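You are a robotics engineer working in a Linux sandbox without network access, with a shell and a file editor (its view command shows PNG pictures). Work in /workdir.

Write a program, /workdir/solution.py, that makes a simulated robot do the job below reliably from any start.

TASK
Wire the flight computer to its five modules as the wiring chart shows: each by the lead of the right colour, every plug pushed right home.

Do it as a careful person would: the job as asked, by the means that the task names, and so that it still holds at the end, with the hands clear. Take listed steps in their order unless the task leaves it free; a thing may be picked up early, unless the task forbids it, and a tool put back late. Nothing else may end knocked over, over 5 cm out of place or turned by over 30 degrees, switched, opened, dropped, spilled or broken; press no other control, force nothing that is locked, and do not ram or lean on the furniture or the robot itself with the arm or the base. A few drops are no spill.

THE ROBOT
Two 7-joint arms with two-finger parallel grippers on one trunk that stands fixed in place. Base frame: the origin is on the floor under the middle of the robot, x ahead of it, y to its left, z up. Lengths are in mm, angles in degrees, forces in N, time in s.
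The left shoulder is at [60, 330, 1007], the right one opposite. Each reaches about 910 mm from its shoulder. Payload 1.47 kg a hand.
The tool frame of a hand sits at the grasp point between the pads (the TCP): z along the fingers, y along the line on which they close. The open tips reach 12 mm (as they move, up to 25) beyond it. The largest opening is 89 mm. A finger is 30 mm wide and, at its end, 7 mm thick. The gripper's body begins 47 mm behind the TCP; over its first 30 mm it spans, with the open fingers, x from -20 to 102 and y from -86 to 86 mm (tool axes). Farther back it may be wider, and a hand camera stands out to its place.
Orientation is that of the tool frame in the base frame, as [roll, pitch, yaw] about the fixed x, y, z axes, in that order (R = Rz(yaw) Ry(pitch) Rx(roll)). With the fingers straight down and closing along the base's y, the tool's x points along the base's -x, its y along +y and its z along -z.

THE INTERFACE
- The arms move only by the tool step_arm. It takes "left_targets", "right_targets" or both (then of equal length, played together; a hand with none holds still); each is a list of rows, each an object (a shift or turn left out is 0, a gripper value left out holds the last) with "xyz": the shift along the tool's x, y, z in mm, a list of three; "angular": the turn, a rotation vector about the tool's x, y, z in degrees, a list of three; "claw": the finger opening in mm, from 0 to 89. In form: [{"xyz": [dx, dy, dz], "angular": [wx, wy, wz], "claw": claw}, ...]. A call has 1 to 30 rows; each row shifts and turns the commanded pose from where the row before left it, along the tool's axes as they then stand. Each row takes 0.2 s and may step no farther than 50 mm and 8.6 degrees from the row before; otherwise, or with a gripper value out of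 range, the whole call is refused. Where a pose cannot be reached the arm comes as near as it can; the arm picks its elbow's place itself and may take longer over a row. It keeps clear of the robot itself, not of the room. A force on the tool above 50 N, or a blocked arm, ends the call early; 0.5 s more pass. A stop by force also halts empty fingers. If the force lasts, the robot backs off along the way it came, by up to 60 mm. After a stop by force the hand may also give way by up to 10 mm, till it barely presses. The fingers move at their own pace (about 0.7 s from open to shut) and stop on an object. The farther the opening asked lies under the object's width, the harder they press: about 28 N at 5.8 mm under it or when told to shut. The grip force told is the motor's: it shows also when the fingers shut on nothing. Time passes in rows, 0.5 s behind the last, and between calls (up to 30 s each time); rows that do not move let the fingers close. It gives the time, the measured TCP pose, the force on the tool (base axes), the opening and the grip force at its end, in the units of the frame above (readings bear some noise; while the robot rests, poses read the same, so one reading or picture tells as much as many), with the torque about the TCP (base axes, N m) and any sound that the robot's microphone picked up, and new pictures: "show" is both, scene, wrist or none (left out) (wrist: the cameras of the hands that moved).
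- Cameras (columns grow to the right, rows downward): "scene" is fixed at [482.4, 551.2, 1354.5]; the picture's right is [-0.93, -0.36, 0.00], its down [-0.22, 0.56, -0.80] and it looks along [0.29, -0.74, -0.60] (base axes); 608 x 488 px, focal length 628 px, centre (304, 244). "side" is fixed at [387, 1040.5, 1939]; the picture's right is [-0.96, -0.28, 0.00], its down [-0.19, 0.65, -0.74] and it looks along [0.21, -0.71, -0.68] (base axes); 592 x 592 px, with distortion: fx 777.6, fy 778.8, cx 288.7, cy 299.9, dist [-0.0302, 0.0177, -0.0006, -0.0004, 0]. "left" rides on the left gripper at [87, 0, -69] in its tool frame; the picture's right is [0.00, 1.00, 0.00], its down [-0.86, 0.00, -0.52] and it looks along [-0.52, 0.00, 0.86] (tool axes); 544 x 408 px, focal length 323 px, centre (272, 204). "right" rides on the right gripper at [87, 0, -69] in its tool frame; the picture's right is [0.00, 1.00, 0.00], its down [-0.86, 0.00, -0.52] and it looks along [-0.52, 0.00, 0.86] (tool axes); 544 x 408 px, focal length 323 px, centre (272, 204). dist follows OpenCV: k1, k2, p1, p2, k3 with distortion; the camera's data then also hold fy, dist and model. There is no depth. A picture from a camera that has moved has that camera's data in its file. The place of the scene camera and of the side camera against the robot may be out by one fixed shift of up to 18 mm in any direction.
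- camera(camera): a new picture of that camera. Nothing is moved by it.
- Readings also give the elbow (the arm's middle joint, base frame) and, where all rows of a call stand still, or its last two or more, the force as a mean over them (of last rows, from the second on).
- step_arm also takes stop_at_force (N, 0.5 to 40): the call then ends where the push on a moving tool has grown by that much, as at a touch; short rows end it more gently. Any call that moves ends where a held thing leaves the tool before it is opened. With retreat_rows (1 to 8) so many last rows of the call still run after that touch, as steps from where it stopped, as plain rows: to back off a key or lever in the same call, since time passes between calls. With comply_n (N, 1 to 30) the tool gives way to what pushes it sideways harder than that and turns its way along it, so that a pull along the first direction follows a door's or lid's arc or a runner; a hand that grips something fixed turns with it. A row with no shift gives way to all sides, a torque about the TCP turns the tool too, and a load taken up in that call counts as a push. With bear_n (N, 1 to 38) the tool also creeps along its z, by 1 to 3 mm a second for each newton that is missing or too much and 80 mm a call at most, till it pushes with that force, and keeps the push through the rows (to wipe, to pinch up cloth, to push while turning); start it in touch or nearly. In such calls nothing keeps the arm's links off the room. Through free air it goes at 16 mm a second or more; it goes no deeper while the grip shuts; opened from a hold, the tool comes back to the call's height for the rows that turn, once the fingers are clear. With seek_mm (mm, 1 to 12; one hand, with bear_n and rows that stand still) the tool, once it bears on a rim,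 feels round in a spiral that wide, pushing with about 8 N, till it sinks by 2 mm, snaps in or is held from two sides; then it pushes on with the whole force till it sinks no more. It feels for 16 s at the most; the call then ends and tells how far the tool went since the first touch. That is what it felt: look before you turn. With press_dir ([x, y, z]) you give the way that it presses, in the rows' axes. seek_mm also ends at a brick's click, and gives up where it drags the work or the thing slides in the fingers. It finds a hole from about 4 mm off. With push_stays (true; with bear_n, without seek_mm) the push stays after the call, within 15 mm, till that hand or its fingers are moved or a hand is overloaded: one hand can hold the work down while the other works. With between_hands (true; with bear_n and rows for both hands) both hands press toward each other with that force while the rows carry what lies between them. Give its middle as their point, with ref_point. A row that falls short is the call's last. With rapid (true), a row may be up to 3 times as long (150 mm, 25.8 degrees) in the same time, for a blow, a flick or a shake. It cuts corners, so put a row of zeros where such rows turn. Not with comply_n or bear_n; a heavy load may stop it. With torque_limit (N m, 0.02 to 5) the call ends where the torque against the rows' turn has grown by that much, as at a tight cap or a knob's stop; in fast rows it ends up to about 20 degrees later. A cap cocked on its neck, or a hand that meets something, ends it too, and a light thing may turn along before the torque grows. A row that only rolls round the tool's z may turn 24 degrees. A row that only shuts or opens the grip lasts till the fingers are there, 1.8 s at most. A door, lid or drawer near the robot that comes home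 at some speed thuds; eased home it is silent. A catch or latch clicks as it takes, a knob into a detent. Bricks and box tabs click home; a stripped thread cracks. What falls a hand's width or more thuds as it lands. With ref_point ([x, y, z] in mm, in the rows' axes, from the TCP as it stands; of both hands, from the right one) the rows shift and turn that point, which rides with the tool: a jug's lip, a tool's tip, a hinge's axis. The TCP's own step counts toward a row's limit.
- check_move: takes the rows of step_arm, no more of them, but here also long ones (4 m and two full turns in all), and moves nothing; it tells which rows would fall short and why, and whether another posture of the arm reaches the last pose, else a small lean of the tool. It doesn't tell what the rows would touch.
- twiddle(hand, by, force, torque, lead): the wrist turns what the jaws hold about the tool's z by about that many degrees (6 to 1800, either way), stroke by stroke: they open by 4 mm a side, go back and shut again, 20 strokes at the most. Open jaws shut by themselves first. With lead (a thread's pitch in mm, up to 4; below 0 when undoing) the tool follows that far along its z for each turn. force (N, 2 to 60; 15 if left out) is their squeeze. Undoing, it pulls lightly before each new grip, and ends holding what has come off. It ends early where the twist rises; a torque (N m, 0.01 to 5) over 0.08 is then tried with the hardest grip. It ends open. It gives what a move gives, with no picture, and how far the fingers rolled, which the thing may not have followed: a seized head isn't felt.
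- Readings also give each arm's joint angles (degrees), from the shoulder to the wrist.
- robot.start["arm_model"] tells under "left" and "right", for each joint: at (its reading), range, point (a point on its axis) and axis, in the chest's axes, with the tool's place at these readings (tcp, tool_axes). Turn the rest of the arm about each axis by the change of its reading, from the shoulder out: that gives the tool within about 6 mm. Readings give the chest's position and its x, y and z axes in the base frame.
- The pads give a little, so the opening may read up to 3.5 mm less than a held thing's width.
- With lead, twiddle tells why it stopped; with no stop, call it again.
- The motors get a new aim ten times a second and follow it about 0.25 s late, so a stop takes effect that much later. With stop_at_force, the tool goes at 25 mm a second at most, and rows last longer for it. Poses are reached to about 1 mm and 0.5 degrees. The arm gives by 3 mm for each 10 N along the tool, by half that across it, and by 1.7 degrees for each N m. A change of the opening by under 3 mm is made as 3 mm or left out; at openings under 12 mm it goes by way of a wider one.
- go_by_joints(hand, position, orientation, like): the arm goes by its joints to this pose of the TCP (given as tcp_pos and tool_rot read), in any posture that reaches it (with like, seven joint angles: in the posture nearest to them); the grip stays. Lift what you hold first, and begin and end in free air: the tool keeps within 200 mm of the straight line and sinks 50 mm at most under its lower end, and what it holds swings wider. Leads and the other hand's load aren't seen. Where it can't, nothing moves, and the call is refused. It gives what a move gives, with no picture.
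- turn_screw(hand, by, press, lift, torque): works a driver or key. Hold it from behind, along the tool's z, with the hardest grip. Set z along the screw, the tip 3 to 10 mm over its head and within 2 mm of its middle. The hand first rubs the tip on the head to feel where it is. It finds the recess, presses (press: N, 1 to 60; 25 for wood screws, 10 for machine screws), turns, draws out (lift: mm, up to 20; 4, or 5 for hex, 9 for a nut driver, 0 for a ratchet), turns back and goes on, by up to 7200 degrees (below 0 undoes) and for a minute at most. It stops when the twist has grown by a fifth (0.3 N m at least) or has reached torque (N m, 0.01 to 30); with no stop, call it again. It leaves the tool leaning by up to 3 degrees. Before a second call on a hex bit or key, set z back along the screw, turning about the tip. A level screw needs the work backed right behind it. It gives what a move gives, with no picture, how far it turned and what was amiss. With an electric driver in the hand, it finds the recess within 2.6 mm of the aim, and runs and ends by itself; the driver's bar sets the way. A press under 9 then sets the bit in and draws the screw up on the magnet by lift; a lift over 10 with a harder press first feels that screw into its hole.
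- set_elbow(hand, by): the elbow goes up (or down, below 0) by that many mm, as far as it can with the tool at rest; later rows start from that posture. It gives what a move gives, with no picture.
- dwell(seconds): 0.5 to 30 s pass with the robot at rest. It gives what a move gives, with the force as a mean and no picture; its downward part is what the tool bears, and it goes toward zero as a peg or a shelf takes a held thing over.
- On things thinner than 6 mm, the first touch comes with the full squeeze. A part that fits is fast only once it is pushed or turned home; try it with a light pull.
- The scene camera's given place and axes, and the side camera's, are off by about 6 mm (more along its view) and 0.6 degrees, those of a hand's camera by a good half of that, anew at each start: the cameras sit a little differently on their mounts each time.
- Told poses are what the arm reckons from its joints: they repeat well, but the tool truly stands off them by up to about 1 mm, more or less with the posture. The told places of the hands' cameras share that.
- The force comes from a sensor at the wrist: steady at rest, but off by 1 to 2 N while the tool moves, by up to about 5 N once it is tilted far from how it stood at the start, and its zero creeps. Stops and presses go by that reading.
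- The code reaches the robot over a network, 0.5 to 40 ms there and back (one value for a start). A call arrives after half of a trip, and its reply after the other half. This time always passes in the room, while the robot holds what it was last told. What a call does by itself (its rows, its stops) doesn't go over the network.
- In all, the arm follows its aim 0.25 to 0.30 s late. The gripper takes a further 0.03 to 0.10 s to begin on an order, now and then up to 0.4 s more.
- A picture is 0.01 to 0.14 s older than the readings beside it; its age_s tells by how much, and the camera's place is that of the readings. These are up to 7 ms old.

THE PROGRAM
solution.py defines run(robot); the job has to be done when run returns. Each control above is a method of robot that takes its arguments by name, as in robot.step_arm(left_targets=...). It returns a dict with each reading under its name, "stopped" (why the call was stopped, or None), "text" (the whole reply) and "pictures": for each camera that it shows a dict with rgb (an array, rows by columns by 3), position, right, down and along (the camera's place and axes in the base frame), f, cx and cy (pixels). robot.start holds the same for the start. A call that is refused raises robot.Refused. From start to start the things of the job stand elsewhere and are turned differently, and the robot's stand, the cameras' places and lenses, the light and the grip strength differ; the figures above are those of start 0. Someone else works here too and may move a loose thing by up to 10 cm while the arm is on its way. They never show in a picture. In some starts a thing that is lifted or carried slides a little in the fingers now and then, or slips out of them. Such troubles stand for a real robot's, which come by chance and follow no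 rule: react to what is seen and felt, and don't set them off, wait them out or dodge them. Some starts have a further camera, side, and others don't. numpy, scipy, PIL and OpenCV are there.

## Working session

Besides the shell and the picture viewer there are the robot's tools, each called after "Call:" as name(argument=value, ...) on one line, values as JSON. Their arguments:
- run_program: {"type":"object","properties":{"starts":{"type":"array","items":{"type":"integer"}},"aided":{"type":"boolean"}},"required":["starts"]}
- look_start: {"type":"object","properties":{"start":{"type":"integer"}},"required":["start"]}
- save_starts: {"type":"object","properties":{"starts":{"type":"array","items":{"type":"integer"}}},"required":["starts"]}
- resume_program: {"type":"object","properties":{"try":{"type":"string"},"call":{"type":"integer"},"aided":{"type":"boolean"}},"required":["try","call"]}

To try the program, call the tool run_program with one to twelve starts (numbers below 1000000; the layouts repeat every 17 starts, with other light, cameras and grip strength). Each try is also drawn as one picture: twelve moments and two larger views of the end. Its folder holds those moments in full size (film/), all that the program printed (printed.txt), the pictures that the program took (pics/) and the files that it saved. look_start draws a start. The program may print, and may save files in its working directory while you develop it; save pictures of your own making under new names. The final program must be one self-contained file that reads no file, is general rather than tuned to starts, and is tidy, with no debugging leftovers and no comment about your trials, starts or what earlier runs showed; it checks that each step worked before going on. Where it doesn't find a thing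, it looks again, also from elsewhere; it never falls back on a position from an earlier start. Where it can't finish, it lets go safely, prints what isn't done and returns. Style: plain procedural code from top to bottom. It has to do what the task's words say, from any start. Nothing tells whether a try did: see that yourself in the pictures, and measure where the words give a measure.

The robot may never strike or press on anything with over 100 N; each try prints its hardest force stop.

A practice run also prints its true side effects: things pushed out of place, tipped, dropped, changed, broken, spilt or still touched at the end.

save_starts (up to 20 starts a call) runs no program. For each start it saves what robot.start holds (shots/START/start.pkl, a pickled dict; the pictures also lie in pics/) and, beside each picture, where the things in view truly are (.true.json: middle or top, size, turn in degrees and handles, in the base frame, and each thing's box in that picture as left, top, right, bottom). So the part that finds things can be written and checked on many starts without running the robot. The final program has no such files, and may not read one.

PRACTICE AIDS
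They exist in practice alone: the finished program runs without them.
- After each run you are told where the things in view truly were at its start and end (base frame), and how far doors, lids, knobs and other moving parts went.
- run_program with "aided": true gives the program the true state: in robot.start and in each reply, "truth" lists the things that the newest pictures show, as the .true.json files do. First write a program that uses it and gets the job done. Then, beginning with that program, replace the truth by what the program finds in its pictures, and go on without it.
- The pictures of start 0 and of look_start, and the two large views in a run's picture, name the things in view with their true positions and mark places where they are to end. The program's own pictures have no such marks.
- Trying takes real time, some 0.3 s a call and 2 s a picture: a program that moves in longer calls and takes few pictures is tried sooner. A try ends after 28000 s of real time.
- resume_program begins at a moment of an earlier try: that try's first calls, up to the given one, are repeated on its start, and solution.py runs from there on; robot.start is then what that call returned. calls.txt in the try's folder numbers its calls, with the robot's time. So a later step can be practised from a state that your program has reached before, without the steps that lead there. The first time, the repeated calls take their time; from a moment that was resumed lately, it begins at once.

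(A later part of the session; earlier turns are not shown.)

```bash
cd /workdir && cat src/f_hands.py
```

```text
# ---------------------------------------------------------------- gripping

# A grip is three numbers: how far the fingers' middle lies behind the middle of the plug's body,
# how far the hand leans towards the cord, and how far the TCP stays short of the plug's axis.
# A plug is plugged in with the "rear" grip, across its thin side. It is held out to be taken
# that way with the "front" grip, across its wide side. Any other grip only serves to "carry" it.
GRIPS = {"front": (-19.5, 8.0, 14.0), "rear": (15.5, 21.0, 14.0)}
PICKS = [("front", -19.5, 0), ("front", -18.5, -12), ("front", -19.5, 12),
         ("carry", 0, 0), ("carry", -12, 0), ("carry", 12, 0), ("carry", 3, -15), ("carry", -3, 15),
         ("carry", 6, -30), ("carry", -6, 30)]
HELD = {}       # for each hand that holds a plug: what its grip is good for, and the grip


def grip_pose(plug, grip):
    """The tool pose for a grip that comes in along the x axis of the plug's pose."""
    (middle, axes), (behind, lean, depth) = plug, grip
    R = frame(axes[:, 2], axes @ turn(Y, lean) @ X)
    return middle + behind * axes[:, 2] - depth * R[:, 2], R


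def gripped_plug(tool, grip):
    behind, lean, depth = grip
    axes = tool[1] @ turn(Y, lean) @ frame(Z, X)
    return tool[0] + depth * tool[1][:, 2] - behind * axes[:, 2], axes


def backed_off(tool, distance):
    return tool[0] - distance * tool[1][:, 2], tool[1]


def finger_points(tool, sides, backs, length=15):
    """Points across both fingers, so far from the middle line and so far back from their ends."""
    local = [[(x, side * y, FINGER_END - back) for x in np.linspace(-length, length, 13)
              for y in sides for side in (-1, 1)] for back in backs]
    return tool[0] + np.array(local) @ tool[1].T


def headroom(tool, gap):
    """How far the hand, opened to this gap, stays above the bench and what is fixed on it."""
    rim = HAND_BALLS[:, None, :3] + HAND_BALLS[:, None, 3:] * np.vstack([np.eye(3), -np.eye(3)])
    points = np.vstack([*finger_points(tool, (4, gap / 2 + 7), (0, 15)), *(tool[0] + rim @ tool[1].T)])
    return (points[:, 2] - ground(points)).min()


def rise(robot, hand, height=170):
    """Lift the hand straight up until it is above the cords."""
    if pose(hand)[0][2] < BENCH["top"] + height - 10:
        slide(robot, hand, np.array([*pose(hand)[0][:2], BENCH["top"] + height]))


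def park(robot, hand):
    place = np.array([420, SIDE[hand] * 380, BENCH_HEIGHT + 310])
    if np.linalg.norm(pose(hand)[0] - place) > 20:
        travel(robot, hand, place, UPRIGHT, like=PARKED, stray=80)


def let_go(robot, hand):
    HELD.pop(hand, None)
    set_claw(robot, hand, max(opening(hand), 24 + opening(hand) / 3))
    slide(robot, hand, *backed_off(pose(hand), 70))


def shut_on(robot, hand, use, grip):
    set_claw(robot, hand, 0)
    if opening(hand) < (2 if use == "carry" else 7):
        raise Trouble(f"the {hand} hand missed the lead")
    HELD[hand] = {"use": use, "grip": grip, "twist": 0}


def check_holds(lead):
    """Tell from the fingers' opening whether each hand still holds its plug, and holds it squarely."""
    for hand, hold in list(HELD.items()):
        if opening(hand) < 2:
            print(f"The {lead['colour']} lead has slipped out of the {hand} hand.")
            del HELD[hand]
        elif hold["use"] in GRIPS and not -1.2 < opening(hand) - lead["body"][hold["use"] == "front"] < 1.0:
            print(f'   !! askew {hand} {hold["use"]} {opening(hand)}')  #DBG
            hold["use"] = "carry"


def holds(hand):
    return HELD[hand]["use"] if hand in HELD else None


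def confirm_hold(lead, hand):
    use = holds(hand)
    check_holds(lead)
    if holds(hand) != use:
        raise Trouble(f"the plug has shifted in the {hand} hand")


def held_out(hand, place, yaw, slope):
    """The pose of a plug that this hand holds at a place, its cord rising towards the other hand's side."""
    return np.asarray(place, float), turn(Z, -SIDE[hand] * yaw) @ turn(Y, -slope) @ frame(-Z, X)


def best_for_both(hand, options):
    """Of options (cost, this hand's pose, the other hand's pose), the best one's poses and postures."""
    costs, mine, others = zip(*options)
    (q, effort), (other_q, other_effort) = postures(hand, mine, PARKED), postures(OTHER[hand], others, PARKED)
    costs = costs + effort + other_effort + 3 * np.maximum(-arm_gap(hand, q, other_q), 0)
    best = costs.argmin()
    if not np.isfinite(costs[best]):
        raise Trouble("there is no place that both hands reach")
    print(f'   both #{best} cost {costs[best]:.0f} {hand} {mine[best][0]} {q[best].round()} other {others[best][0]} {other_q[best].round()}')  #DBG
    return mine[best], q[best], others[best], other_q[best]


# ---------------------------------------------------------------- picking a lead up

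def ways_to_pick(lead, plugs, cords, views):
    """Grips that suit the lead's plugs, or pieces of its cord: cost, use, grip, pose, and the width to be held."""
    for middle, axes in plugs:
        behind_plug = middle * (1, 1, 0) + plan_grid(np.arange(48.0, 61, 3), np.arange(-9.0, 10), 0) @ frame(axes[:, 2], Z).T
        kinked = 1 - clutter(views, behind_plug + (BENCH["table"] + 2) * Z, (lead["colour"],)).any(1).mean()
        print(f'   kinked {kinked:.1f}')  #DBG
        for (use, behind, lean), swing in itertools.product(PICKS, (0, -8, 8, *range(30, 331, 30))):
            plug = middle, frame(-Z + 0.05 * X, axes[:, 2]) @ turn(Z, swing)
            roll = np.degrees(np.arccos(min(abs(axes[:, 0] @ plug[1][:, 0]), 1)))
            askew = min(roll, 90 - roll) if lead["kind"] == "round" or use == "carry" else roll
            cost = 0.6 * askew + (45 + abs(behind) if use == "carry" else -15 * kinked)     # let the straight end hang
            yield cost, use, (behind, lean), plug, lead["body"][1]
    for cord, lean in itertools.product(cords, (0, -10, -20)):
        yield 45, "carry", (0, lean), cord, CORD


def choose_pick(lead, plugs, cords, views):
    """The best way to take the lead: hand, use, grip, the pose of what is gripped, its width, the arm's posture."""
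    options = {hand: [] for hand in HANDS}
    for cost, use, (behind, lean), plug, width in ways_to_pick(lead, plugs, cords, views):
        tool = grip_pose(plug, (behind, lean, 14))
        depths = (depth for depth in np.arange(14, 30 if width == CORD else 23.6, 0.5)
                  if headroom(backed_off(tool, depth - 14), width + 14) > 1.2)
        depth = next(depths, None) if tool[1][2, 2] < -0.25 else None
        if depth is not None:
            tool = backed_off(tool, depth - 14)
            fingers = finger_points(tool, width / 2 + np.arange(4, 17, 2), (2, 5, 8, 12, 16, 20), 18)
            blocked = clutter(views + lead["overview"], fingers).mean(1)
            again = sum(np.linalg.norm(tool[0] - place) < 10 for place in lead["tried"])
            cost += (80 * np.tanh(40 * blocked[:3].max()) + 300 * blocked.max() + 15 * (1 + tool[1][2, 2])
                     + 5 * np.clip(depth - 20.5, 0, 4) + 0.4 * abs(lean) + 50 * again)
            for hand in HANDS if use == "carry" else [lead["helper"]]:
                options[hand].append((cost + 25 * (hand != lead["helper"]), tool, (hand, use, (behind, lean, depth), plug, width)))
    best, best_cost = None, np.inf
    for hand in HANDS:
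        cheapest = sorted(options[hand], key=lambda option: option[0])[:100]
        qs, efforts = postures(hand, [tool for _, tool, _ in cheapest], PARKED) if cheapest else ([], [])
        for (cost, tool, choice), q, effort in zip(cheapest, qs, efforts):
            if cost + 0.3 * effort < best_cost and inverse(hand, *backed_off(tool, 60), q, 14)[1][0]:
                best, best_cost = (*choice, q), cost + 0.3 * effort
    if best is None:
        raise Trouble("the lead cannot be reached")
    print(f'   choice {best[0]} {best[1]} {np.array(best[2])} at {best[3][0]} width {best[4]} cost {best_cost:.0f} way {best[3][1][:, 0].round(2).tolist()} q {best[5].round()}')  #DBG
    return best


def look_again(robot, hand, lead, views, plug):
    """One more picture from just before the plug; its pose, if it is still where it was."""
    views = views + [snapshot(robot, hand)] * 2
    scores = [colour_score(view, lead["colour"]) for view in views]
    middle, axes, _ = refine_plug(views, scores, lead, *plug, (1, 3, 15), 0.9)
    print(f'   relook {middle - plug[0]} tail {axes[:, 2].round(2).tolist()} share {shown_share(views[-1:], scores[-1:], lead, middle, axes):.2f}', truth_error(lead, middle, axes))  #DBG
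    if shown_share(views[-1:], scores[-1:], lead, middle, axes) < 0.4:
        raise Trouble("the plug is no longer where it was")
    return middle, frame(plug[1][:, 0], axes[:, 2])


def pick_up(robot, lead, plugs, cords, views):
    """Take the lead off the bench, by a plug if that can be done."""
    hand, use, grip, plug, width, q = choose_pick(lead, plugs, cords, views)
    tool = grip_pose(plug, grip)
    lead["tried"].append(tool[0])
    park(robot, OTHER[hand])
    set_claw(robot, hand, width + 14)
    hover, R = backed_off(tool, 22)
    # Coming in from behind pushes aside the leads that are plugged in and arch over the bench.
    beyond = hover + bool(BENCH["spans"]) * np.interp(hover[0] - BENCH["row_x"], (25, 30, 90, 160), (0, 70, 70, 0)) * X
    travel(robot, hand, *leaning(hand, beyond + 130 * Z, R, q))
    slide(robot, hand, *leaning(hand, beyond, R, q)[:2])
    slide(robot, hand, hover, R, pace=12)
    tool = grip_pose(plug if width == CORD else look_again(robot, hand, lead, views, plug), grip)
    short = next(d for d in np.arange(-1.5, 200, 0.25) if headroom(backed_off(tool, d), opening(hand)) > 1.2)
    tool = backed_off(tool, short)
    if short > 4 or not (advance(robot, hand, tool) or is_at(hand, tool, 3.5, 3)):
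        print(f'   short {short} off {pose(hand)[0] - tool[0]} F {force(hand)}')  #DBG
        raise Trouble("there is no room for the fingers")
    if width == CORD:
        step(robot, hand, [{"xyz": [0, 0, 0.8]}] * 4, stop_at_force=3)
    shut_on(robot, hand, use, (*grip[:2], grip[2] + short))
    print(f'   shut {opening(hand)} F {force(hand)}')  #DBG
    slide(robot, hand, *leaning(hand, pose(hand)[0] + 130 * Z, tool[1], q)[:2])
    in_hand(robot, hand, lead)  #DBG
    lead["tried"].clear()


def lift_lead(robot, hand, tool, q):
    """Draw the lead up off the bench, and take the hand to a pose high above it without setting it swinging."""
    for share in (0.8, 0.6, 0.4, 0.2, 0):
        above = tool[0] + share * np.minimum(pose(hand)[0] - tool[0], (50, np.inf, 0)) * (1, 1, 0.1)
        posture, reached = inverse(hand, above, tool[1], q, 20)
        if reached[0] and posture[0, 3] > 45:
            break
    travel(robot, hand, above, tool[1], like=posture[0])
    slide(robot, hand, *tool, pace=10)


def lay_down(robot, hand, lead):
    """Lay the lead out on the bench, its held end on a free place where the helping hand can pick it up well."""
    others, options = tuple(colour for colour in TINTS if colour != lead["colour"]), []
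    on_edge = lead["kind"] != "round" and abs(opening(hand) - lead["body"][0]) < 1.2
    grip = (60, *HELD[hand]["grip"][1:]) if opening(hand) < 7 else HELD[hand]["grip"]
    patch = np.concatenate([plan_grid(np.arange(-50, 31, 3), np.arange(-42, 43, 3), z) for z in (3, 10, 30, 55)])
    weights = np.exp(-((patch[..., 0] + 12) / 35) ** 2 - (patch[..., 1] / 28) ** 2 - patch[..., 2] / 40)
    for x, y, yaw in itertools.product((90, 115, 140), range(-400, 300, 20), range(-90, 91, 30)):
        place = np.array([BENCH["row_x"] + x, y, BENCH["table"]])
        middle, axes = held_out(hand, place + 28 * Z, yaw, 0)
        far = np.clip(place + 250 * axes[:, 2], (0, BENCH["row_y"][0] - 40, 0), (BENCH["row_x"] + 190, BENCH["row_y"][1] - 20, np.inf))
        crowd = (clutter(lead["overview"], place + patch @ frame(axes[:, 2], Z).T, others) * weights).sum() / weights.sum()
        if BENCH["row_y"][0] < y < BENCH["row_y"][1] - 20 and min(SIDE[hand] * y, SIDE[lead["helper"]] * y) > -110:
            options.append((1500 * crowd - (far - place) @ axes[:, 2] / 10 - x / 5,
                            grip_pose((middle, axes @ turn(Z, SIDE[hand] * 50 * on_edge)), grip),
                            grip_pose((place + 6 * Z, axes), (-19.5, 0, 20)),
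                            grip_pose(held_out(hand, far - HANG_AHEAD * axes[:, 2] + 440 * Z, yaw, 50), HELD[hand]["grip"])))
    costs, tools, picks, highs = zip(*options)
    (q, effort), (high_q, high_effort) = postures(hand, tools, PARKED), postures(hand, highs, PARKED)
    costs = costs + 0.3 * (effort + high_effort + postures(lead["helper"], picks, PARKED)[1])
    best = costs.argmin()
    if not np.isfinite(costs[best]):
        raise Trouble("there is no place to lay the lead down")
    print(f'   lay {hand} {tools[best][0]} from {highs[best][0]} x {tools[best][1][:, 0].round(2).tolist()} cost {costs[best]:.0f} effort {effort[best]:.0f} {high_effort[best]:.0f} edge {on_edge} q {high_q[best].round()} {q[best].round()}')  #DBG
    park(robot, OTHER[hand])
    lift_lead(robot, hand, highs[best], high_q[best])
    travel(robot, hand, *leaning(hand, tools[best][0] + 70 * Z, tools[best][1], q[best]), stray=30)
    advance(robot, hand, tools[best])
    let_go(robot, hand)
    rise(robot, hand)


# ---------------------------------------------------------------- from hand to hand

def plan_hang(lead):
    """Where the lead is held up so that its free plug can be taken: both hands' poses and postures."""
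    hand, options = lead["helper"], []
    wish = lead["sockets"][0]["at"][1] + SIDE[hand] * 170
    for y, yaw, height in itertools.product(wish + np.arange(-40, 81, 40), range(-5, 116, 20), (150, 180)):
        hanging = np.array([BENCH["row_x"] + 75, y, BENCH["top"] + height])
        ahead = turn(Z, -SIDE[hand] * yaw) @ X
        tool = grip_pose(held_out(hand, hanging - HANG_AHEAD * ahead + HANG_DROP * Z, yaw, 55), HELD[hand]["grip"])
        for angle in range(90, 450, 90 if lead["kind"] == "round" else 180):
            way = turn(Z, HELD[hand]["twist"] + angle) @ ahead
            if way[0] > 0.4:
                cost = abs(y - wish) / 8 + abs(yaw - 75) / 3 + height / 6 + 30 * (1 - way[0]) + 40 * max(way @ ahead, 0)
                options.append((cost, tool, grip_pose((hanging, frame(way, Z)), GRIPS["rear"])))
    return best_for_both(hand, options)


def still_picture(robot, hand, lead):
    """A picture taken once the hanging plug has stopped swinging."""
    view = snapshot(robot, hand)
    for _ in range(25):
        call(robot, "dwell", seconds=1.0)
        before, view = view, snapshot(robot, hand)
        moved = np.abs(colour_score(view, lead["colour"]) - colour_score(before, lead["colour"])) > 1.3
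        print(f'   moved {moved.sum()}')  #DBG
        if moved.sum() < 40:
            break
    return view


def take_hanging(robot, lead):
    """Lift the lead with the helping hand, and take the plug that hangs from it with the other."""
    helper, hand = lead["helper"], OTHER[lead["helper"]]
    hold, hold_q, take, q = plan_hang(lead)
    near, axes = gripped_plug(take, GRIPS["rear"])
    if not is_at(helper, hold, 5, 5):
        park(robot, hand)
        lift_lead(robot, helper, hold, hold_q)
    set_claw(robot, hand, 70)
    views, heading = [], np.degrees(np.arctan2(axes[1, 0], axes[0, 0]))
    for side in (SIDE[hand], -SIDE[hand]):
        travel(robot, hand, *viewpoint(near + axes @ (-155, side * 75, 185), 35, heading - side * 12), like=q)
        views.append(snapshot(robot, hand) if views else still_picture(robot, hand, lead))
    confirm_hold(lead, helper)
    middle, seen = hanging_plug(views, lead, near, axes @ turn(Z, 90))
    ways = [seen @ turn(Z, angle) @ Y for angle in range(0, 360, 90 if lead["kind"] == "round" else 180)]
    way = max(ways, key=lambda way: way @ axes[:, 0])
    twist = np.degrees(np.arctan2(way @ axes[:, 1], way @ axes[:, 0]))
    print(f'   hangs {middle} off {middle - near} tail {seen[:, 2].round(2).tolist()} twist {twist:.0f}', truth_error(lead, middle, seen))  #DBG
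    if abs(twist) > 47:
        HELD[helper]["twist"] += twist
        raise Trouble("the hanging plug faces away")
    way = turn(Z, np.sign(twist) * max(abs(twist) - 10, 0)) @ axes[:, 0]
    behind, lean, depth = GRIPS["rear"]
    tilt = np.degrees(np.arcsin(seen[:, 2] @ way))
    grip = behind, np.clip(lean + tilt, 8, 25) - tilt, depth       # any steeper, and the camera pushes the cord away
    set_claw(robot, hand, lead["body"][1] + 18)
    travel(robot, hand, *backed_off(grip_pose((middle, frame(way, seen[:, 2])), grip), 50), like=q)
    middle, seen = look_again(robot, hand, lead, views, (middle, seen))
    if not advance(robot, hand, grip_pose((middle, frame(way, seen[:, 2])), grip)):
        raise Trouble("the hand did not get to the hanging plug")
    shut_on(robot, hand, "rear" if 14 < grip[1] < 32 else "carry", grip)
    print(f'   shut {opening(hand)} F {force(hand)} lean {grip[1]:.0f}')  #DBG
    in_hand(robot, hand, lead)  #DBG
    travel(robot, hand, pose(hand)[0] + 10 * Z, take[1], like=q, stray=15)


def hang_again(robot, lead):
    """Draw the cord straight by the plug that is held badly, and let that hang again."""
    helper, hand = lead["helper"], OTHER[lead["helper"]]
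    hold, _, take, _ = plan_hang(lead)
    behind, lean, depth = HELD[hand]["grip"]
    take = grip_pose(gripped_plug(take, GRIPS["rear"]), (behind, np.clip(lean, 8, 32), depth))
    if not is_at(helper, hold, 5, 5):
        slide_hands(robot, {name: (pose(name)[0] + 100 * Z, pose(name)[1]) for name in HANDS})
        slide_hands(robot, {hand: (take[0] + 40 * Z, take[1]), helper: hold}, pace=15)
    advance(robot, hand, take)
    advance(robot, hand, (take[0] - 15 * Z, take[1]))
    advance(robot, hand, (take[0] - 5 * Z, take[1]))
    let_go(robot, hand)


def plan_pass(lead, giver):
    """Where a plug is passed while the lead's other plug is in its module: both hands' poses and postures."""
    helper, module, options = lead["helper"], lead["sockets"][0]["at"], []
    grips = {hand: GRIPS["front" if hand == helper else "rear"] for hand in HANDS} | {giver: HELD[giver]["grip"]}
    for x, y, yaw, slope in itertools.product((45, 70), (190, 230), (55, 75), (40, 55)):
        middle, axes = held_out(helper, module + (x, SIDE[helper] * y, 165), yaw, slope)
        tools = {helper: grip_pose((middle, axes), grips[helper]),
                 OTHER[helper]: grip_pose((middle, axes @ turn(Z, SIDE[helper] * 90)), grips[OTHER[helper]])}
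        options.append((-x / 4 - y / 4 - yaw / 2, tools[giver], tools[OTHER[giver]]))
    return best_for_both(giver, options)


def pass_plug(robot, giver, lead):
    """Let the other hand take the held plug by its free end, from a quarter turn further round."""
    taker, use = OTHER[giver], "rear" if giver == lead["helper"] else "front"
    give, give_q, take, take_q = plan_pass(lead, giver)
    if not is_at(giver, give, 5, 3):
        rise(robot, giver)
        travel(robot, giver, *give, like=give_q, stray=30)
    off = pose(giver)[1] @ give[1].T
    take = pose(giver)[0] + off @ (take[0] - give[0]), off @ take[1]
    set_claw(robot, taker, 40)
    travel(robot, taker, *backed_off(take, 70), like=take_q)
    confirm_hold(lead, giver)
    in_hand(robot, giver, lead, taker)  #DBG
    if not advance(robot, taker, take):
        raise Trouble(f"the {taker} hand did not get to the plug")
    shut_on(robot, taker, use, GRIPS[use])
    print(f'   taken {opening(taker)} {opening(giver)} F {force(taker)}')  #DBG
    let_go(robot, giver)
    in_hand(robot, taker, lead)  #DBG
    park(robot, giver)


# ---------------------------------------------------------------- plugging

def grip_at(socket, hand, height, grip):
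    """The tool pose that holds a plug so high above its seat; the hand cannot be turned quite level there."""
    axes = BENCH["axes"] @ turn(Y, max(18 - grip[1], 0))
    return grip_pose((socket.get(hand, socket["at"]) + (height - 10) * Z + 23.5 * axes[:, 2], axes), grip)


def plug_in(robot, lead, socket):
    """Bring the held plug over the socket, feel it in and push it home."""
    hand, helper = OTHER[lead["helper"]], lead["helper"]
    (start, R), ahead = grip_at(socket, hand, lead["tip"] + 5, HELD[hand]["grip"]), BENCH["axes"][:, 0]
    seat = start - (lead["tip"] + 5) * Z  #DBG
    spanned = any(min(ys) < socket["at"][1] < max(ys) for ys in BENCH["spans"])
    side = -40 * ahead if spanned else 20 * ahead
    waiting = plan_pass(lead, helper)[0] if helper in HELD else None
    for height, lift in ((110, 110), (20, 0)):
        slide_hands(robot, {hand: (start + side + height * Z, R)}
                    | ({helper: (waiting[0] + lift * Z, waiting[1])} if waiting else {}))
    for shift in (0, -5, 5):
        slide(robot, hand, start + shift * ahead + 10 * Z, R)
        confirm_hold(lead, hand)
        advance(robot, hand, (start + shift * ahead, R))
        in_hand(robot, hand, lead)  #DBG
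        t0 = NOW['time']  #DBG
        reply = step(robot, hand, [{}] * 3, bear_n=27, seek_mm=4, press_dir=(R.T @ -Z).tolist())
        print(f"   insert {hand} snap {'snap' in reply['text']} {NOW['time'] - t0:.1f}s end {pose(hand)[0] - seat} turned {angle_between(pose(hand)[1], R):.1f} open {opening(hand)} F {force(hand)} q {joints(hand).round()}", [l[-22:] for l in reply['text'].split('\n') if 'went' in l])  #DBG
        if "snap" in reply["text"]:
            lead["done"].append(socket)
            let_go(robot, hand)
            snapshot(robot, hand)  #DBG
            rise(robot, hand)
            return
        slide(robot, hand, np.array([*pose(hand)[0][:2], start[2] + 10]), pace=8)
    HELD[hand]["use"] = "carry"
    slide(robot, hand, pose(hand)[0] + 30 * Z)
    raise Trouble("the plug did not snap in")


def put_away(robot, hand):
    """Lower what the hand holds to the bench behind the sockets, and let it go."""
    rise(robot, hand, 110)
    for height in (pose(hand)[0][2], BENCH["top"] + 55):
        advance(robot, hand, (np.array([BENCH["row_x"] + 80, pose(hand)[0][1], height]), pose(hand)[1]))
    let_go(robot, hand)
    rise(robot, hand)
    park(robot, hand)


def unplug(robot, lead):
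    """Take hold of the lead again by the plug that is in a socket, and draw that out."""
    hand = OTHER[lead["helper"]]
    tool = grip_at(lead["done"][0], hand, 0, GRIPS["rear"])
    park(robot, lead["helper"])
    set_claw(robot, hand, lead["body"][0] + 14)
    travel(robot, hand, backed_off(tool, 70)[0] + 90 * Z, tool[1], like=postures(hand, [tool])[0][0])
    slide(robot, hand, *backed_off(tool, 70))
    if not advance(robot, hand, tool):
        raise Trouble("the hand did not get to the plug in its socket")
    lead["done"].clear()
    shut_on(robot, hand, "rear", GRIPS["rear"])
    slide(robot, hand, tool[0] + 25 * Z, pace=4)
    rise(robot, hand)
```

```bash
cd /workdir && cat src/g_job.py src/x_dev.py; cat build.sh ed.py lg.sh dev.py
```

```text
# ---------------------------------------------------------------- the job

def look_from(robot, hand, eye, pitch, yaw=0.0):
    travel(robot, hand, *viewpoint(eye, pitch, yaw))
    return snapshot(robot, hand)


def survey_bench(robot):
    """Find the sockets and read the chart; the leads, each with its colour, kind and two sockets."""
    views = {hand: [] for hand in HANDS}
    for hand in sorted(HANDS, key=lambda hand: abs(pose(hand)[0][1])):
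        park(robot, hand)
    for hand in HANDS:
        views[hand].append(look_from(robot, hand, (770, SIDE[hand] * 160 - 100, BENCH_HEIGHT + 320), -CAMERA_TILT))
        calibrate(views[hand])
        learn_bench_tone(views[hand][0])
    wide = [views[hand][0] for hand in HANDS]
    rough = rough_sockets(wide)
    park(robot, "right")
    for hand, ends in (("left", (0, 5)), ("right", (3, 9))):
        first, last = (SIDE[hand] * max(SIDE[hand] * y, -120) for y in (rough[ends[0]][1] - 20, rough[ends[1]][1] + 20))
        for y in np.linspace(first, last, 4):
            views[hand].append(look_from(robot, hand, (rough[4][0] + 87, y, rough[4][2] + 150), -CAMERA_TILT))
        calibrate(views[hand])
        if hand == "left":
            park(robot, hand)
    computer, modules = sort_sockets(measure_sockets(rough, wide, views["left"][1:] + views["right"][1:]))
    note_bench(computer, modules)
    chart = read_chart(look_from(robot, "right", (BENCH["row_x"] + 20, np.mean(BENCH["row_y"]) - 100,
                                                  BENCH["table"] + 410), 42, 10), modules)
    if any(socket["kind"] != modules[module]["kind"] for socket, (_, module) in zip(computer, chart)):
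        raise Trouble("the chart joins sockets of different kinds")
    return [dict(KINDS[socket["kind"]], kind=socket["kind"], colour=colour, sockets=[modules[module], socket],
                 helper="left" if modules[module]["at"][1] < socket["at"][1] else "right", done=[], tried=[])
            for socket, (colour, module) in zip(computer, chart)]



def look_over_bench(robot):
    """Pictures of the whole bench from above."""
    views = []
    for hand in HANDS:
        park(robot, OTHER[hand])
        set_claw(robot, hand, 89)
        eye = BENCH["row_x"] + 90, np.mean(BENCH["row_y"]) + SIDE[hand] * 150, BENCH["table"] + 390
        views.append(look_from(robot, hand, eye, 0))
    return views


def find_lead(robot, lead):
    """The poses of the lead's loose plugs and of pieces of its cord, and the close pictures that show them."""
    lead["overview"] = look_over_bench(robot)
    plugs = loose_plugs(lead["overview"], lead, np.arange(*BENCH["x"], 3), np.arange(*BENCH["y"], 3), 2)
    if not plugs:
        raise Trouble("no loose plug is in sight")
    plugs = plugs[::-1] if len(lead["tried"]) % 2 else plugs
    near = np.mean([middle for middle, _ in plugs if np.linalg.norm(middle - plugs[0][0]) < 80], 0)
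    hand = "left" if near[1] > -60 else "right"
    park(robot, OTHER[hand])
    views = [look_from(robot, hand, (near[0] - 25, near[1] + offset, BENCH["table"] + 275), 0) for offset in (-90, 90)]
    plugs = loose_plugs(views, lead, near[0] + np.arange(-60, 61, 2.5), near[1] + np.arange(-70, 71, 2.5), len(plugs))
    for m, A in plugs: print(f'   seen {m} tail {A[:, 2].round(2).tolist()} thin {A[:, 0].round(2).tolist()}', truth_error(lead, m, A))  #DBG
    return plugs, cord_pieces(views, lead, [middle for middle, _ in plugs] or [near]), views


def work_on(robot, lead):
    """Take the next step with this lead, going by what is plugged in and what the hands hold."""
    helper, plugger = lead["helper"], OTHER[lead["helper"]]
    state = holds(helper), holds(plugger)
    if "lost" in state:
        put_away(robot, plugger if plugger in HELD else helper)
    elif lead["done"]:
        if state[1] == "rear":
            plug_in(robot, lead, lead["sockets"][1])
        elif state[1] or state[0] == "front":
            pass_plug(robot, plugger if state[1] else helper, lead)
        elif state[0]:
            put_away(robot, helper)
        else:
            unplug(robot, lead)
    elif not HELD:
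        pick_up(robot, lead, *find_lead(robot, lead))
    elif state == ("front", None):
        take_hanging(robot, lead)
    elif state == ("front", "rear"):
        plug_in(robot, lead, lead["sockets"][0])
    elif state == (None, "rear"):
        pass_plug(robot, plugger, lead)
    elif len(HELD) == 2:
        hang_again(robot, lead)
    else:
        lay_down(robot, helper if helper in HELD else plugger, lead)


def clear_idle_hands(robot):
    for hand in HANDS:
        if hand not in HELD and pose(hand)[0][0] > BENCH["row_x"] - 150:
            let_go(robot, hand)
            rise(robot, hand)
            park(robot, hand)


def wire_lead(robot, lead):
    """Work on a lead until both its plugs are home; where steps keep failing, begin it afresh."""
    failures = 0
    for _ in range(24):
        print(f"{NOW['time']:.0f}s call {CALLS[0]} pic {_N[0]} {lead['colour']} done {len(lead['done'])} L {holds('left')} R {holds('right')}")  #DBG
        try:
            if failures:
                clear_idle_hands(robot)
            work_on(robot, lead)
            failures = 0
        except (Trouble, robot.Refused) as trouble:
            print(f"{lead['colour']} lead: {trouble}")
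            failures += 1
        check_holds(lead)
        if len(lead["done"]) == 2:
            BENCH["spans"].append([socket["at"][1] for socket in lead["done"]])
            return True
        for hold in HELD.values() if failures > 2 else ():
            hold["use"] = "lost" if failures > 4 or lead["done"] else "carry"
    return False


def run(robot):
    NOW.update(robot.start)
    load_arms(robot.start)
    leads = survey_bench(robot)
    for lead in sorted(leads, key=lambda lead: abs(lead["sockets"][0]["at"][1] - lead["sockets"][1]["at"][1])):
        if not wire_lead(robot, lead):
            return
    look_over_bench(robot)
    park(robot, "right")
    report(robot)  #DBG


import pickle, builtins
_N=[0]; _snapshot=snapshot; CALLS=[0]; _call=call; TRUTH=[]
def call(robot,control,**a):
    r=_call(robot,control,**a); CALLS[0]+=1
    heard=[l for l in r['text'].split('\n') if l.startswith('heard')]
    if heard and 'snap' not in heard[0]: print('   !!',CALLS[0],heard)
    if r['stopped'] and 'it sank' not in r['stopped']: print('   !! stopped',CALLS[0],control,r['stopped'][:110])
    return r
def snapshot(robot,hand):
    v=_snapshot(robot,hand); d=dict(v); d['S']={k:w for k,w in NOW.items() if k not in('text','arm_model')}; d['mounts']=dict(MOUNTS)
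    d['ctx']=dict(BENCH={k:(list(w) if k=='boxes' else w) for k,w in BENCH.items() if k!='views'},BENCH_TONE=dict(BENCH_TONE),HELD=dict(HELD)); d['call']=CALLS[0]
    pickle.dump(d,open(f'p{_N[0]:03d}_{hand}.pkl','wb')); _N[0]+=1
    TRUTH[:]=NOW.get('truth',[])
    return v
def truth_error(lead,m,A):
    T=[t for t in TRUTH if t['name']==lead['colour']+' plug']
    if not T: return ''
    t=min(T,key=lambda t:np.linalg.norm(t['centre']-m)); tip={'red':10}.get(lead['colour'],lead['tip'])
    e=m-t['centre']-A[:,2]*(tip+13.5-(tip+38)/2)
    return f"err {e} tilt {t.get('tilt')} yaw {t.get('yaw')} z {t.get('foot_top_z')}"
_SAID=set(); _log=open('log.txt','w')
def print(*a):
    builtins.print(*a,file=_log,flush=True)
    if not str(a[0]).startswith('  ') and 's call' not in str(a[0]) and str(a[0])[:50] not in _SAID: _SAID.add(str(a[0])[:50]); builtins.print(str(a[0])[:70])
np.set_printoptions(precision=1,suppress=True,linewidth=200)

def report(robot):
    call(robot,'camera',camera='scene')
    print('  END',[(t['name'][0],t['centre'],t.get('tilt')) for t in NOW.get('truth',[]) if 'plug' in t['name']])

def in_hand(robot,hand,lead,eye=None):
    snapshot(robot,eye or hand)
    m,A=gripped_plug(pose(hand),HELD[hand]['grip'])
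    T=[t for t in TRUTH if t['name']==lead['colour']+' plug']
    if not T: return
    t=min(T,key=lambda t:np.linalg.norm(t['centre']-m)); tip={'red':10}.get(lead['colour'],lead['tip'])
    e=t['centre']+A[:,2]*(tip+13.5-(tip+38)/2)-m
    print(f"   in {hand} pic {_N[0]-1} off(way,side,tail) {A.T@e} tilt {t.get('tilt')} wanted {np.degrees(np.arccos(min(abs(A[2,2]),1))):.0f}")
#!/bin/bash
cd /workdir
if [ $# -eq 0 ]; then cat src/[a-w]_*.py | grep -v '#DBG' > solution.py
else cat src/[a-w]_*.py $(for f in "$@"; do echo src/x_$f.py; done) > solution.py; fi
python -m pyflakes solution.py 2>/dev/null | head; true
def sub(path, old, new, count=1):
    s=open(path).read(); assert old in s, (path, old[:60]); open(path,'w').write(s.replace(old,new,count))
def cut(path, start, end, new):
    s=open(path).read(); i=s.index(start); j=s.index(end,i) if end else len(s); open(path,'w').write(s[:i]+new+s[j:])
A,B,C,D,E,F,G=('src/'+n+'.py' for n in 'a_base b_arm c_see d_row e_plug f_hands g_job'.split())
#!/bin/bash
# lg.sh run start : attempts that went wrong (and the one before), repeats dropped
python - "$@" <<'P'
import sys,re
run=sys.argv[1]
for s in sys.argv[2:]:
    t=open(f'/workdir/runs/{run}_start{s}/log.txt').read()
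    print('== start',s); B=re.split(r'\n(?=\d+s call)',t); bad=['lead:' in b or '!!' in b or 'slipped' in b for b in B]+[False]; said={}
    for i,b in enumerate(B):
        if bad[i] or (bad[i+1] and 'snap False' in B[i+1]):
            key=re.sub(r'[-\d. ]','',b.strip().split('\n')[-1])[:50]; said[key]=said.get(key,0)+1
            if said[key]>2 and bad[i]: continue
            print('\n'.join(re.sub(r' +',' ',l).replace('off(way,side,tail) ','')[:150] for l in b.split('\n') if l.strip() and not re.match(r' *(moved|both|seen)',l)))
P
import pickle,glob,time,json,os,sys
for _f in sorted(glob.glob('/workdir/src/[a-w]_*.py')): exec(compile(open(_f).read(),_f,'exec'))
np.set_printoptions(precision=1,suppress=True,linewidth=200)
def loadv(f):
    p=pickle.load(open(f,'rb'))
    if 'tool' not in p:
        h='left' if '_left' in f else 'right'; S=p['S']
        p.update(hand=h,tool=(np.array(S[h+'_tcp_pos']),Rotation.from_euler('xyz',S[h+'_tool_rot'],degrees=True).as_matrix()),opening=S[h+'_opening'])
    p['name']=os.path.basename(f)[:-4]
    return p
def survey(s,run='013'):
    V=[loadv(f) for f in sorted(glob.glob(f'runs/{run}_start{s}/p[0-9]*.pkl'))]
    for h in HANDS: calibrate([v for v in V if v['hand']==h][:4])
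    return V
def tag(V,t): return [v for v in V if v['name'].endswith(t)]
def save(ims,cols=1,name='a'):
    ims=[np.asarray(i) for i in ims]; ims=[np.dstack([i]*3) if i.ndim==2 else i for i in ims]
    H=max(i.shape[0] for i in ims);W=max(i.shape[1] for i in ims)
    ims=[np.pad(np.clip(i,0,255).astype(np.uint8),((0,H-i.shape[0]),(0,W-i.shape[1]),(0,0))) for i in ims]
    while len(ims)%cols: ims.append(ims[0]*0)
    cv2.imwrite(f'v/{name}.png',np.vstack([np.hstack(ims[i:i+cols]) for i in range(0,len(ims),cols)])[:,:,::-1])
ST=[1,5,14,19,24,29,30,33]

def bench(V):
    BENCH_TONE.clear()
    for v in tag(V,'row'): learn_bench_tone(v)
    K=measure_sockets(rough_sockets(tag(V,'row')),tag(V,'row'),tag(V,'sock')); comp,mods=sort_sockets(K); note_bench(comp,mods); return comp,mods
KIND=dict(white='flat',green='square',red='round',blue='round',yellow='round')
def drawbox(v,c,A,kind,s=5,half=32,img=None):
    w=project(v,c); M=np.array([[s,0,-s*(w.real-half)],[0,s,-s*(w.imag-half)]])
    im=cv2.warpAffine(v['rgb'] if img is None else img,M,(2*half*s,2*half*s),flags=cv2.INTER_CUBIC)
    C=(project(v,np.vstack([box_corners(c,KINDS[kind]['body'],A),c+13*A[:,2],c+28*A[:,2]]))-w+half*(1+1j))*s
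    for i,j in [(i,j) for i in range(8) for j in range(i) if bin(i^j).count('1')==1]+[(8,9)]:
        cv2.line(im,(int(C[i].real),int(C[i].imag)),(int(C[j].real),int(C[j].imag)),(255,0,255),1,cv2.LINE_AA)
    return im
LEAD={c:dict(KINDS[k],colour=c,kind=k) for c,k in KIND.items()}
def runv(run):
    d=glob.glob(f'runs/{run}*')[0] if not run.startswith('runs') else run
    return [loadv(f) for f in sorted(glob.glob(d+'/p[0-9]*.pkl'))]
def ctx(v):
    MOUNTS.update(v['mounts']); BENCH.clear(); BENCH.update(v['ctx']['BENCH']); BENCH_TONE.update(v['ctx']['BENCH_TONE'])
```

```bash
cd /workdir && ./lg.sh 023 5 14 8 | cut -c1-170 | head -150
```

```text
== start 5
159s call 135 pic 29 white done 0 L None R None
 kinked 1.0
white lead: the lead cannot be reached
178s call 152 pic 33 white done 0 L None R None
 kinked 1.0
white lead: the lead cannot be reached
== start 14
88s call 69 pic 17 blue done 0 L None R front
blue lead: no plug is seen hanging
107s call 83 pic 20 blue done 0 L None R front
blue lead: no plug is seen hanging
173s call 128 pic 26 blue done 0 L None R None
 kinked 1.0
 choice right front [-19.5 0. 20.5] at [ 724.7 -286.4 748.1] width 12 cost 1 way [-0.08, 0.06, -1.0] q [ -5. 54. 10. 69. -5. 62. -51.]
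 relook [-0.4 -0.1 0.4] tail [0.59, 0.81, -0.04] share 0.94 err [1.5 2.3 0.6] tilt 90 yaw -35.0 z [740.0, 757.0]
 shut 16.5 F [-0.1 0.2 0.4]
 in right pic 31 [ 0.1 0.2 -3.4] tilt 90 wanted 88
 !! askew right front 16.5
226s call 167 pic 32 blue done 0 L None R None
 kinked 1.0
 choice right carry [ 0. -20. 24.] at [ 786.9 -179.7 747.6] width 3.4 cost 192 way [0.0, -0.0, -1.0] q [ 17. 66. -1. 50. -21. 58. 79.]
 !! stopped 190 step_arm stopped in row 4 (right hand): the force on the tool changed by as much as was asked; the commanded pose now l
 shut 2.7 F [-1.3 -0.4 2.3]
 in right pic 36 [ 60.2 31.9 -32.5] tilt 50 wanted 87
315s call 231 pic 43 blue done 0 L None R carry
 lay right [ 702. -318.4 791.6] from [ 706.2 -234.3 1197.8] x [0.84, 0.48, -0.26] cost -21 effort 15 10 edge False q [ 6. 13. -3. 76. 18. 60. -31.] [ 
 !! refused right [ 789.2 -214.7 900.5] [ 10. 50. -4. 59. 12. 58. 141.] -> [ 746.2 -218.6 1174. ] [ 7. 22. -3. 68. 18. 59. -30.] other [ 420.1 380. 10
336s call 240 pic 43 blue done 0 L None R None
 kinked 0.2
 kinked 1.0
 choice right front [-19.5 0. 20.5] at [ 704.1 -241.2 747.7] width 12 cost 104 way [0.04, 0.01, -1.0] q [12. 44. -4. 87. 4. 46. 40.]
 relook [-0.3 -0.7 -0.3] tail [0.84, -0.55, -0.01] share 0.95 err [ 1.5 -0.1 -0.6] tilt 90 yaw -123.0 z [740.0, 757.0]
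 !! stopped 265 step_arm stopped in row 1 (right hand): the force on the tool changed by as much as was asked; the commanded pose now l
 shut 16.8 F [0. 0.2 2. ]
 in right pic 48 [ 2.4 -0.5 -2. ] tilt 90 wanted 90
 !! askew right front 16.8
393s call 278 pic 49 blue done 0 L None R None
 kinked 1.0
blue lead: the lead cannot be reached
417s call 297 pic 53 blue done 0 L None R None
 kinked 1.0
blue lead: the lead cannot be reached
== start 8
461s call 350 pic 68 red done 0 L None R front
 hangs [668.6 -24.1 945.7] off [10.3 -0.2 27.5] tail [0.39, -0.18, 0.9] twist -8 err [ 1.8 -0.2 -0.8] tilt 27 yaw 155.0 z [923.0, 971.0]
 relook [ 0.7 -0. -0.6] tail [0.46, -0.2, 0.86] share 0.96 err [ 2.6 -0.2 -1.4] tilt 27 yaw 155.0 z [923.0, 971.0]
red lead: the left hand missed the lead
535s call 410 pic 78 red done 0 L None R front
 hangs [666.6 -32. 931.8] off [ 8.2 -8.1 13.6] tail [0.36, -0.13, 0.92] twist -9 err [ 1.8 -0.1 0.2] tilt 24 yaw 155.0 z [908.0, 957.0]
 relook [ 0.7 -0.1 -0.6] tail [0.42, -0.15, 0.89] share 0.95 err [ 2.5 -0.2 -0.4] tilt 24 yaw 155.0 z [908.0, 957.0]
red lead: the left hand missed the lead
```

```bash
cd /workdir && cat t31.py hang_cases.py pv.py zv.py t29.py | cut -c1-260
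```

```text
exec(open('/workdir/hang_cases.py').read())
from multiprocessing import Pool
CS=[c for c in cases(['023']) if c[4]['tilt']<=3]
def one(a):
    i,(r,st,tw)=a; d,c,V,est,t=CS[i]; ctx(V[0]); ROUNDING[:]=r; STUBS[:]=st; TIPW[0]=tw; lead=LEAD[c]
    tip={'red':10}.get(c,lead['tip']); m0=np.array(t['centre'],float)+Z*(tip+13.5-(tip+38)/2); way=unit(V[2]['tool'][1][:,2]*(1,1,0)); A=frame(np.cross(way,Z),Z)
    sc=[colour_score(v,c) for v in V]; m,A,_=refine_plug(V[:2],sc[:2],lead,est,A,(1.5,4,10),.9); m,A,_=refine_plug(V+V[2:],sc+sc[2:],lead,m,A,(1,3,15),.9)
    e=m-m0; return c,e@way,e[2],np.degrees(A[:,2]@way),(e-27*A[:,2])@way
print(len(CS))
S0=[7,6.5,5.5,5,4,3,2]; S1=[7,6.5,6,5,3.4,3.4,3.4,3,3]; S2=[7,6.5,6,5,3.4,3.4,3.4,3,3,3,3,2,2]
for par in (((.8,.8,0),S0,9),((.8,.8,2.5),S0,9),((1.2,1.2,2.5),S1,6),((1.2,1.2,3.5),S1,6),((1.2,1.2,2.5),S2,6),((.8,1.6,2.5),S2,9)):
    with Pool(2) as p: R=p.map(one,[(i,par) for i in range(len(CS))])
    print(par[0],len(par[1]),par[2])
    for name,sel in (('white',lambda c:c=='white'),('green',lambda c:c=='green'),('round',lambda c:KIND[c]=='round')):
        M=np.array([r[1:] for r in R if sel(r[0])]); print('    ',name,len(M),'way,z,tilt,tip',M.mean(0),M.std(0))
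exec(open('/workdir/dev.py').read())
import re
def cases(runs):
    for f in sorted(sum((glob.glob(f'runs/{r}_start*/log.txt') for r in runs),[])):
        d=os.path.dirname(f); B=re.split(r'\n(?=\d+s call)',open(f).read())
        for b,nx in zip(B,B[1:]):
            if 'hangs' in b and 'relook' in b:
                c=b.split()[5]; m=re.search(r'in \w+ pic (\d+)',b); last=int(m.group(1))-1 if m else int(nx.split()[4])-1
                V=[loadv(glob.glob(f'{d}/p{i:03d}_*.pkl')[0]) for i in (last-2,last-1,last)]
                est=np.array(re.search(r'hangs \[([^]]*)\]',b).group(1).split(),float)
                T=[t for t in V[2]['S'].get('truth',[]) if t['name']==c+' plug']
                if T: yield d[5:],c,V,est,min(T,key=lambda t:np.linalg.norm(t['centre']-est))
import sys
exec(open('/workdir/dev.py').read())
# pv.py run start i j k ... [ / run start ...]
ims=[]
for part in ' '.join(sys.argv[1:]).split('/'):
    run,s,*idx=part.split()
    for i in idx:
        v=loadv(glob.glob(f'runs/{run}_start{s}/p{int(i):03d}_*.pkl')[0]); im=v['rgb'].copy()
        cv2.putText(im,f"s{s} {i} {v['hand'][0]} c{v.get('call')}",(3,14),0,.5,(255,255,0),1,cv2.LINE_AA); ims.append(im)
save(ims,3 if len(ims)!=4 else 2)
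import sys
exec(open('/workdir/dev.py').read())
# zv.py cx cy half  run start i j / run start ...
cx,cy,half=map(int,sys.argv[1:4]); ims=[]
for part in ' '.join(sys.argv[4:]).split('/'):
    run,s,*idx=part.split()
    for i in idx:
        v=loadv(glob.glob(f'runs/{run}_start{s}/p{int(i):03d}_*.pkl')[0])
        im=v['rgb'][max(cy-half,0):cy+half,max(cx-half,0):cx+half]; im=np.uint8(255*(im/255)**0.75)
        im=cv2.resize(im,None,fx=200/half,fy=200/half,interpolation=cv2.INTER_CUBIC)
        cv2.putText(im,f"s{s} {i} {v['hand'][0]} c{v.get('call')}",(3,14),0,.5,(255,255,0),1,cv2.LINE_AA); ims.append(im)
save(ims,4)
exec(open('dev.py').read())
st=pickle.load(open('shots/0/start.pkl','rb')); load_arms(st); NOW.update(st)
def truth_error(*a): return ''
def park(*a): pass
def lift_lead(*a): pass
def travel(r,h,p,R,q=None,**k): print('  travel',p,angle_between(R,UPRIGHT).round(),q.round())
advance=let_go=rise=park
def L(s,i): return loadv(glob.glob(f'runs/022_start{s}/p{i:03d}_*.pkl')[0])
for s,i,c,h,hp in ((14,122,'green','right','left'),(19,45,'yellow','left','left'),(14,11,'blue','left','right'),(14,11,'blue','right','right'),(1,11,'green','right','left')):
    ov=[L(s,i),L(s,i+1)]; ctx(ov[0]); lead=dict(LEAD[c],helper=hp,tried=[],overview=ov); NOW[h+'_opening']=3.3; HELD[h]=dict(grip=(0,0,22)); t=time.time()
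    lay_down(None,h,lead); print(s,c,BENCH['row_y'],round(time.time()-t,1))
V=[L(14,13),L(14,14)]; ctx(V[0]); lead=dict(LEAD['blue'],helper='right',tried=[],overview=[L(14,11),L(14,12)]); near=np.array([780,-255,746.])
P=loose_plugs(V,lead,near[0]+np.arange(-60,61,2.5),near[1]+np.arange(-70,71,2.5),2); print([m for m,_ in P]); choose_pick(lead,P,cord_pieces(V,lead,[m for m,_ in P]),V)
# hang views reachable?
for s in (14,19):
  V=survey(s); comp,mods=bench(V)
  for c,k,m in (('blue',0,'white'),('red',2,'red'),('yellow',1,'blue'),('green',3,'yellow')):
    l=dict(LEAD[c],sockets=[mods[m],comp[k]],helper='left' if mods[m]['at'][1]<comp[k]['at'][1] else 'right'); A=l['helper']; hand=OTHER[A]
    HELD.clear(); HELD[A]=dict(use='front',grip=(-19.5,0,20),twist=0); hold,hq,take,q=plan_hang(l); near,axes=gripped_plug(take,GRIPS['rear']); heading=np.degrees(np.arctan2(axes[1,0],axes[0,0]))
    for side in (SIDE[hand],-SIDE[hand]):
        T=viewpoint(near+axes@(-155,side*75,185),35,heading-side*18); qq,ok=inverse(hand,*T,q,14); print('      ',ok,T[0],qq[0].round(),arm_gap(hand,qq,hq).round())
```

```bash
cd /workdir && python pv.py 023 5 29 30 31 32 / 023 14 17 18 && cp v/a.png v/b.png && python pv.py 023 14 49 50 51 52 / 023 8 69 70
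```

```text
(no output)
```

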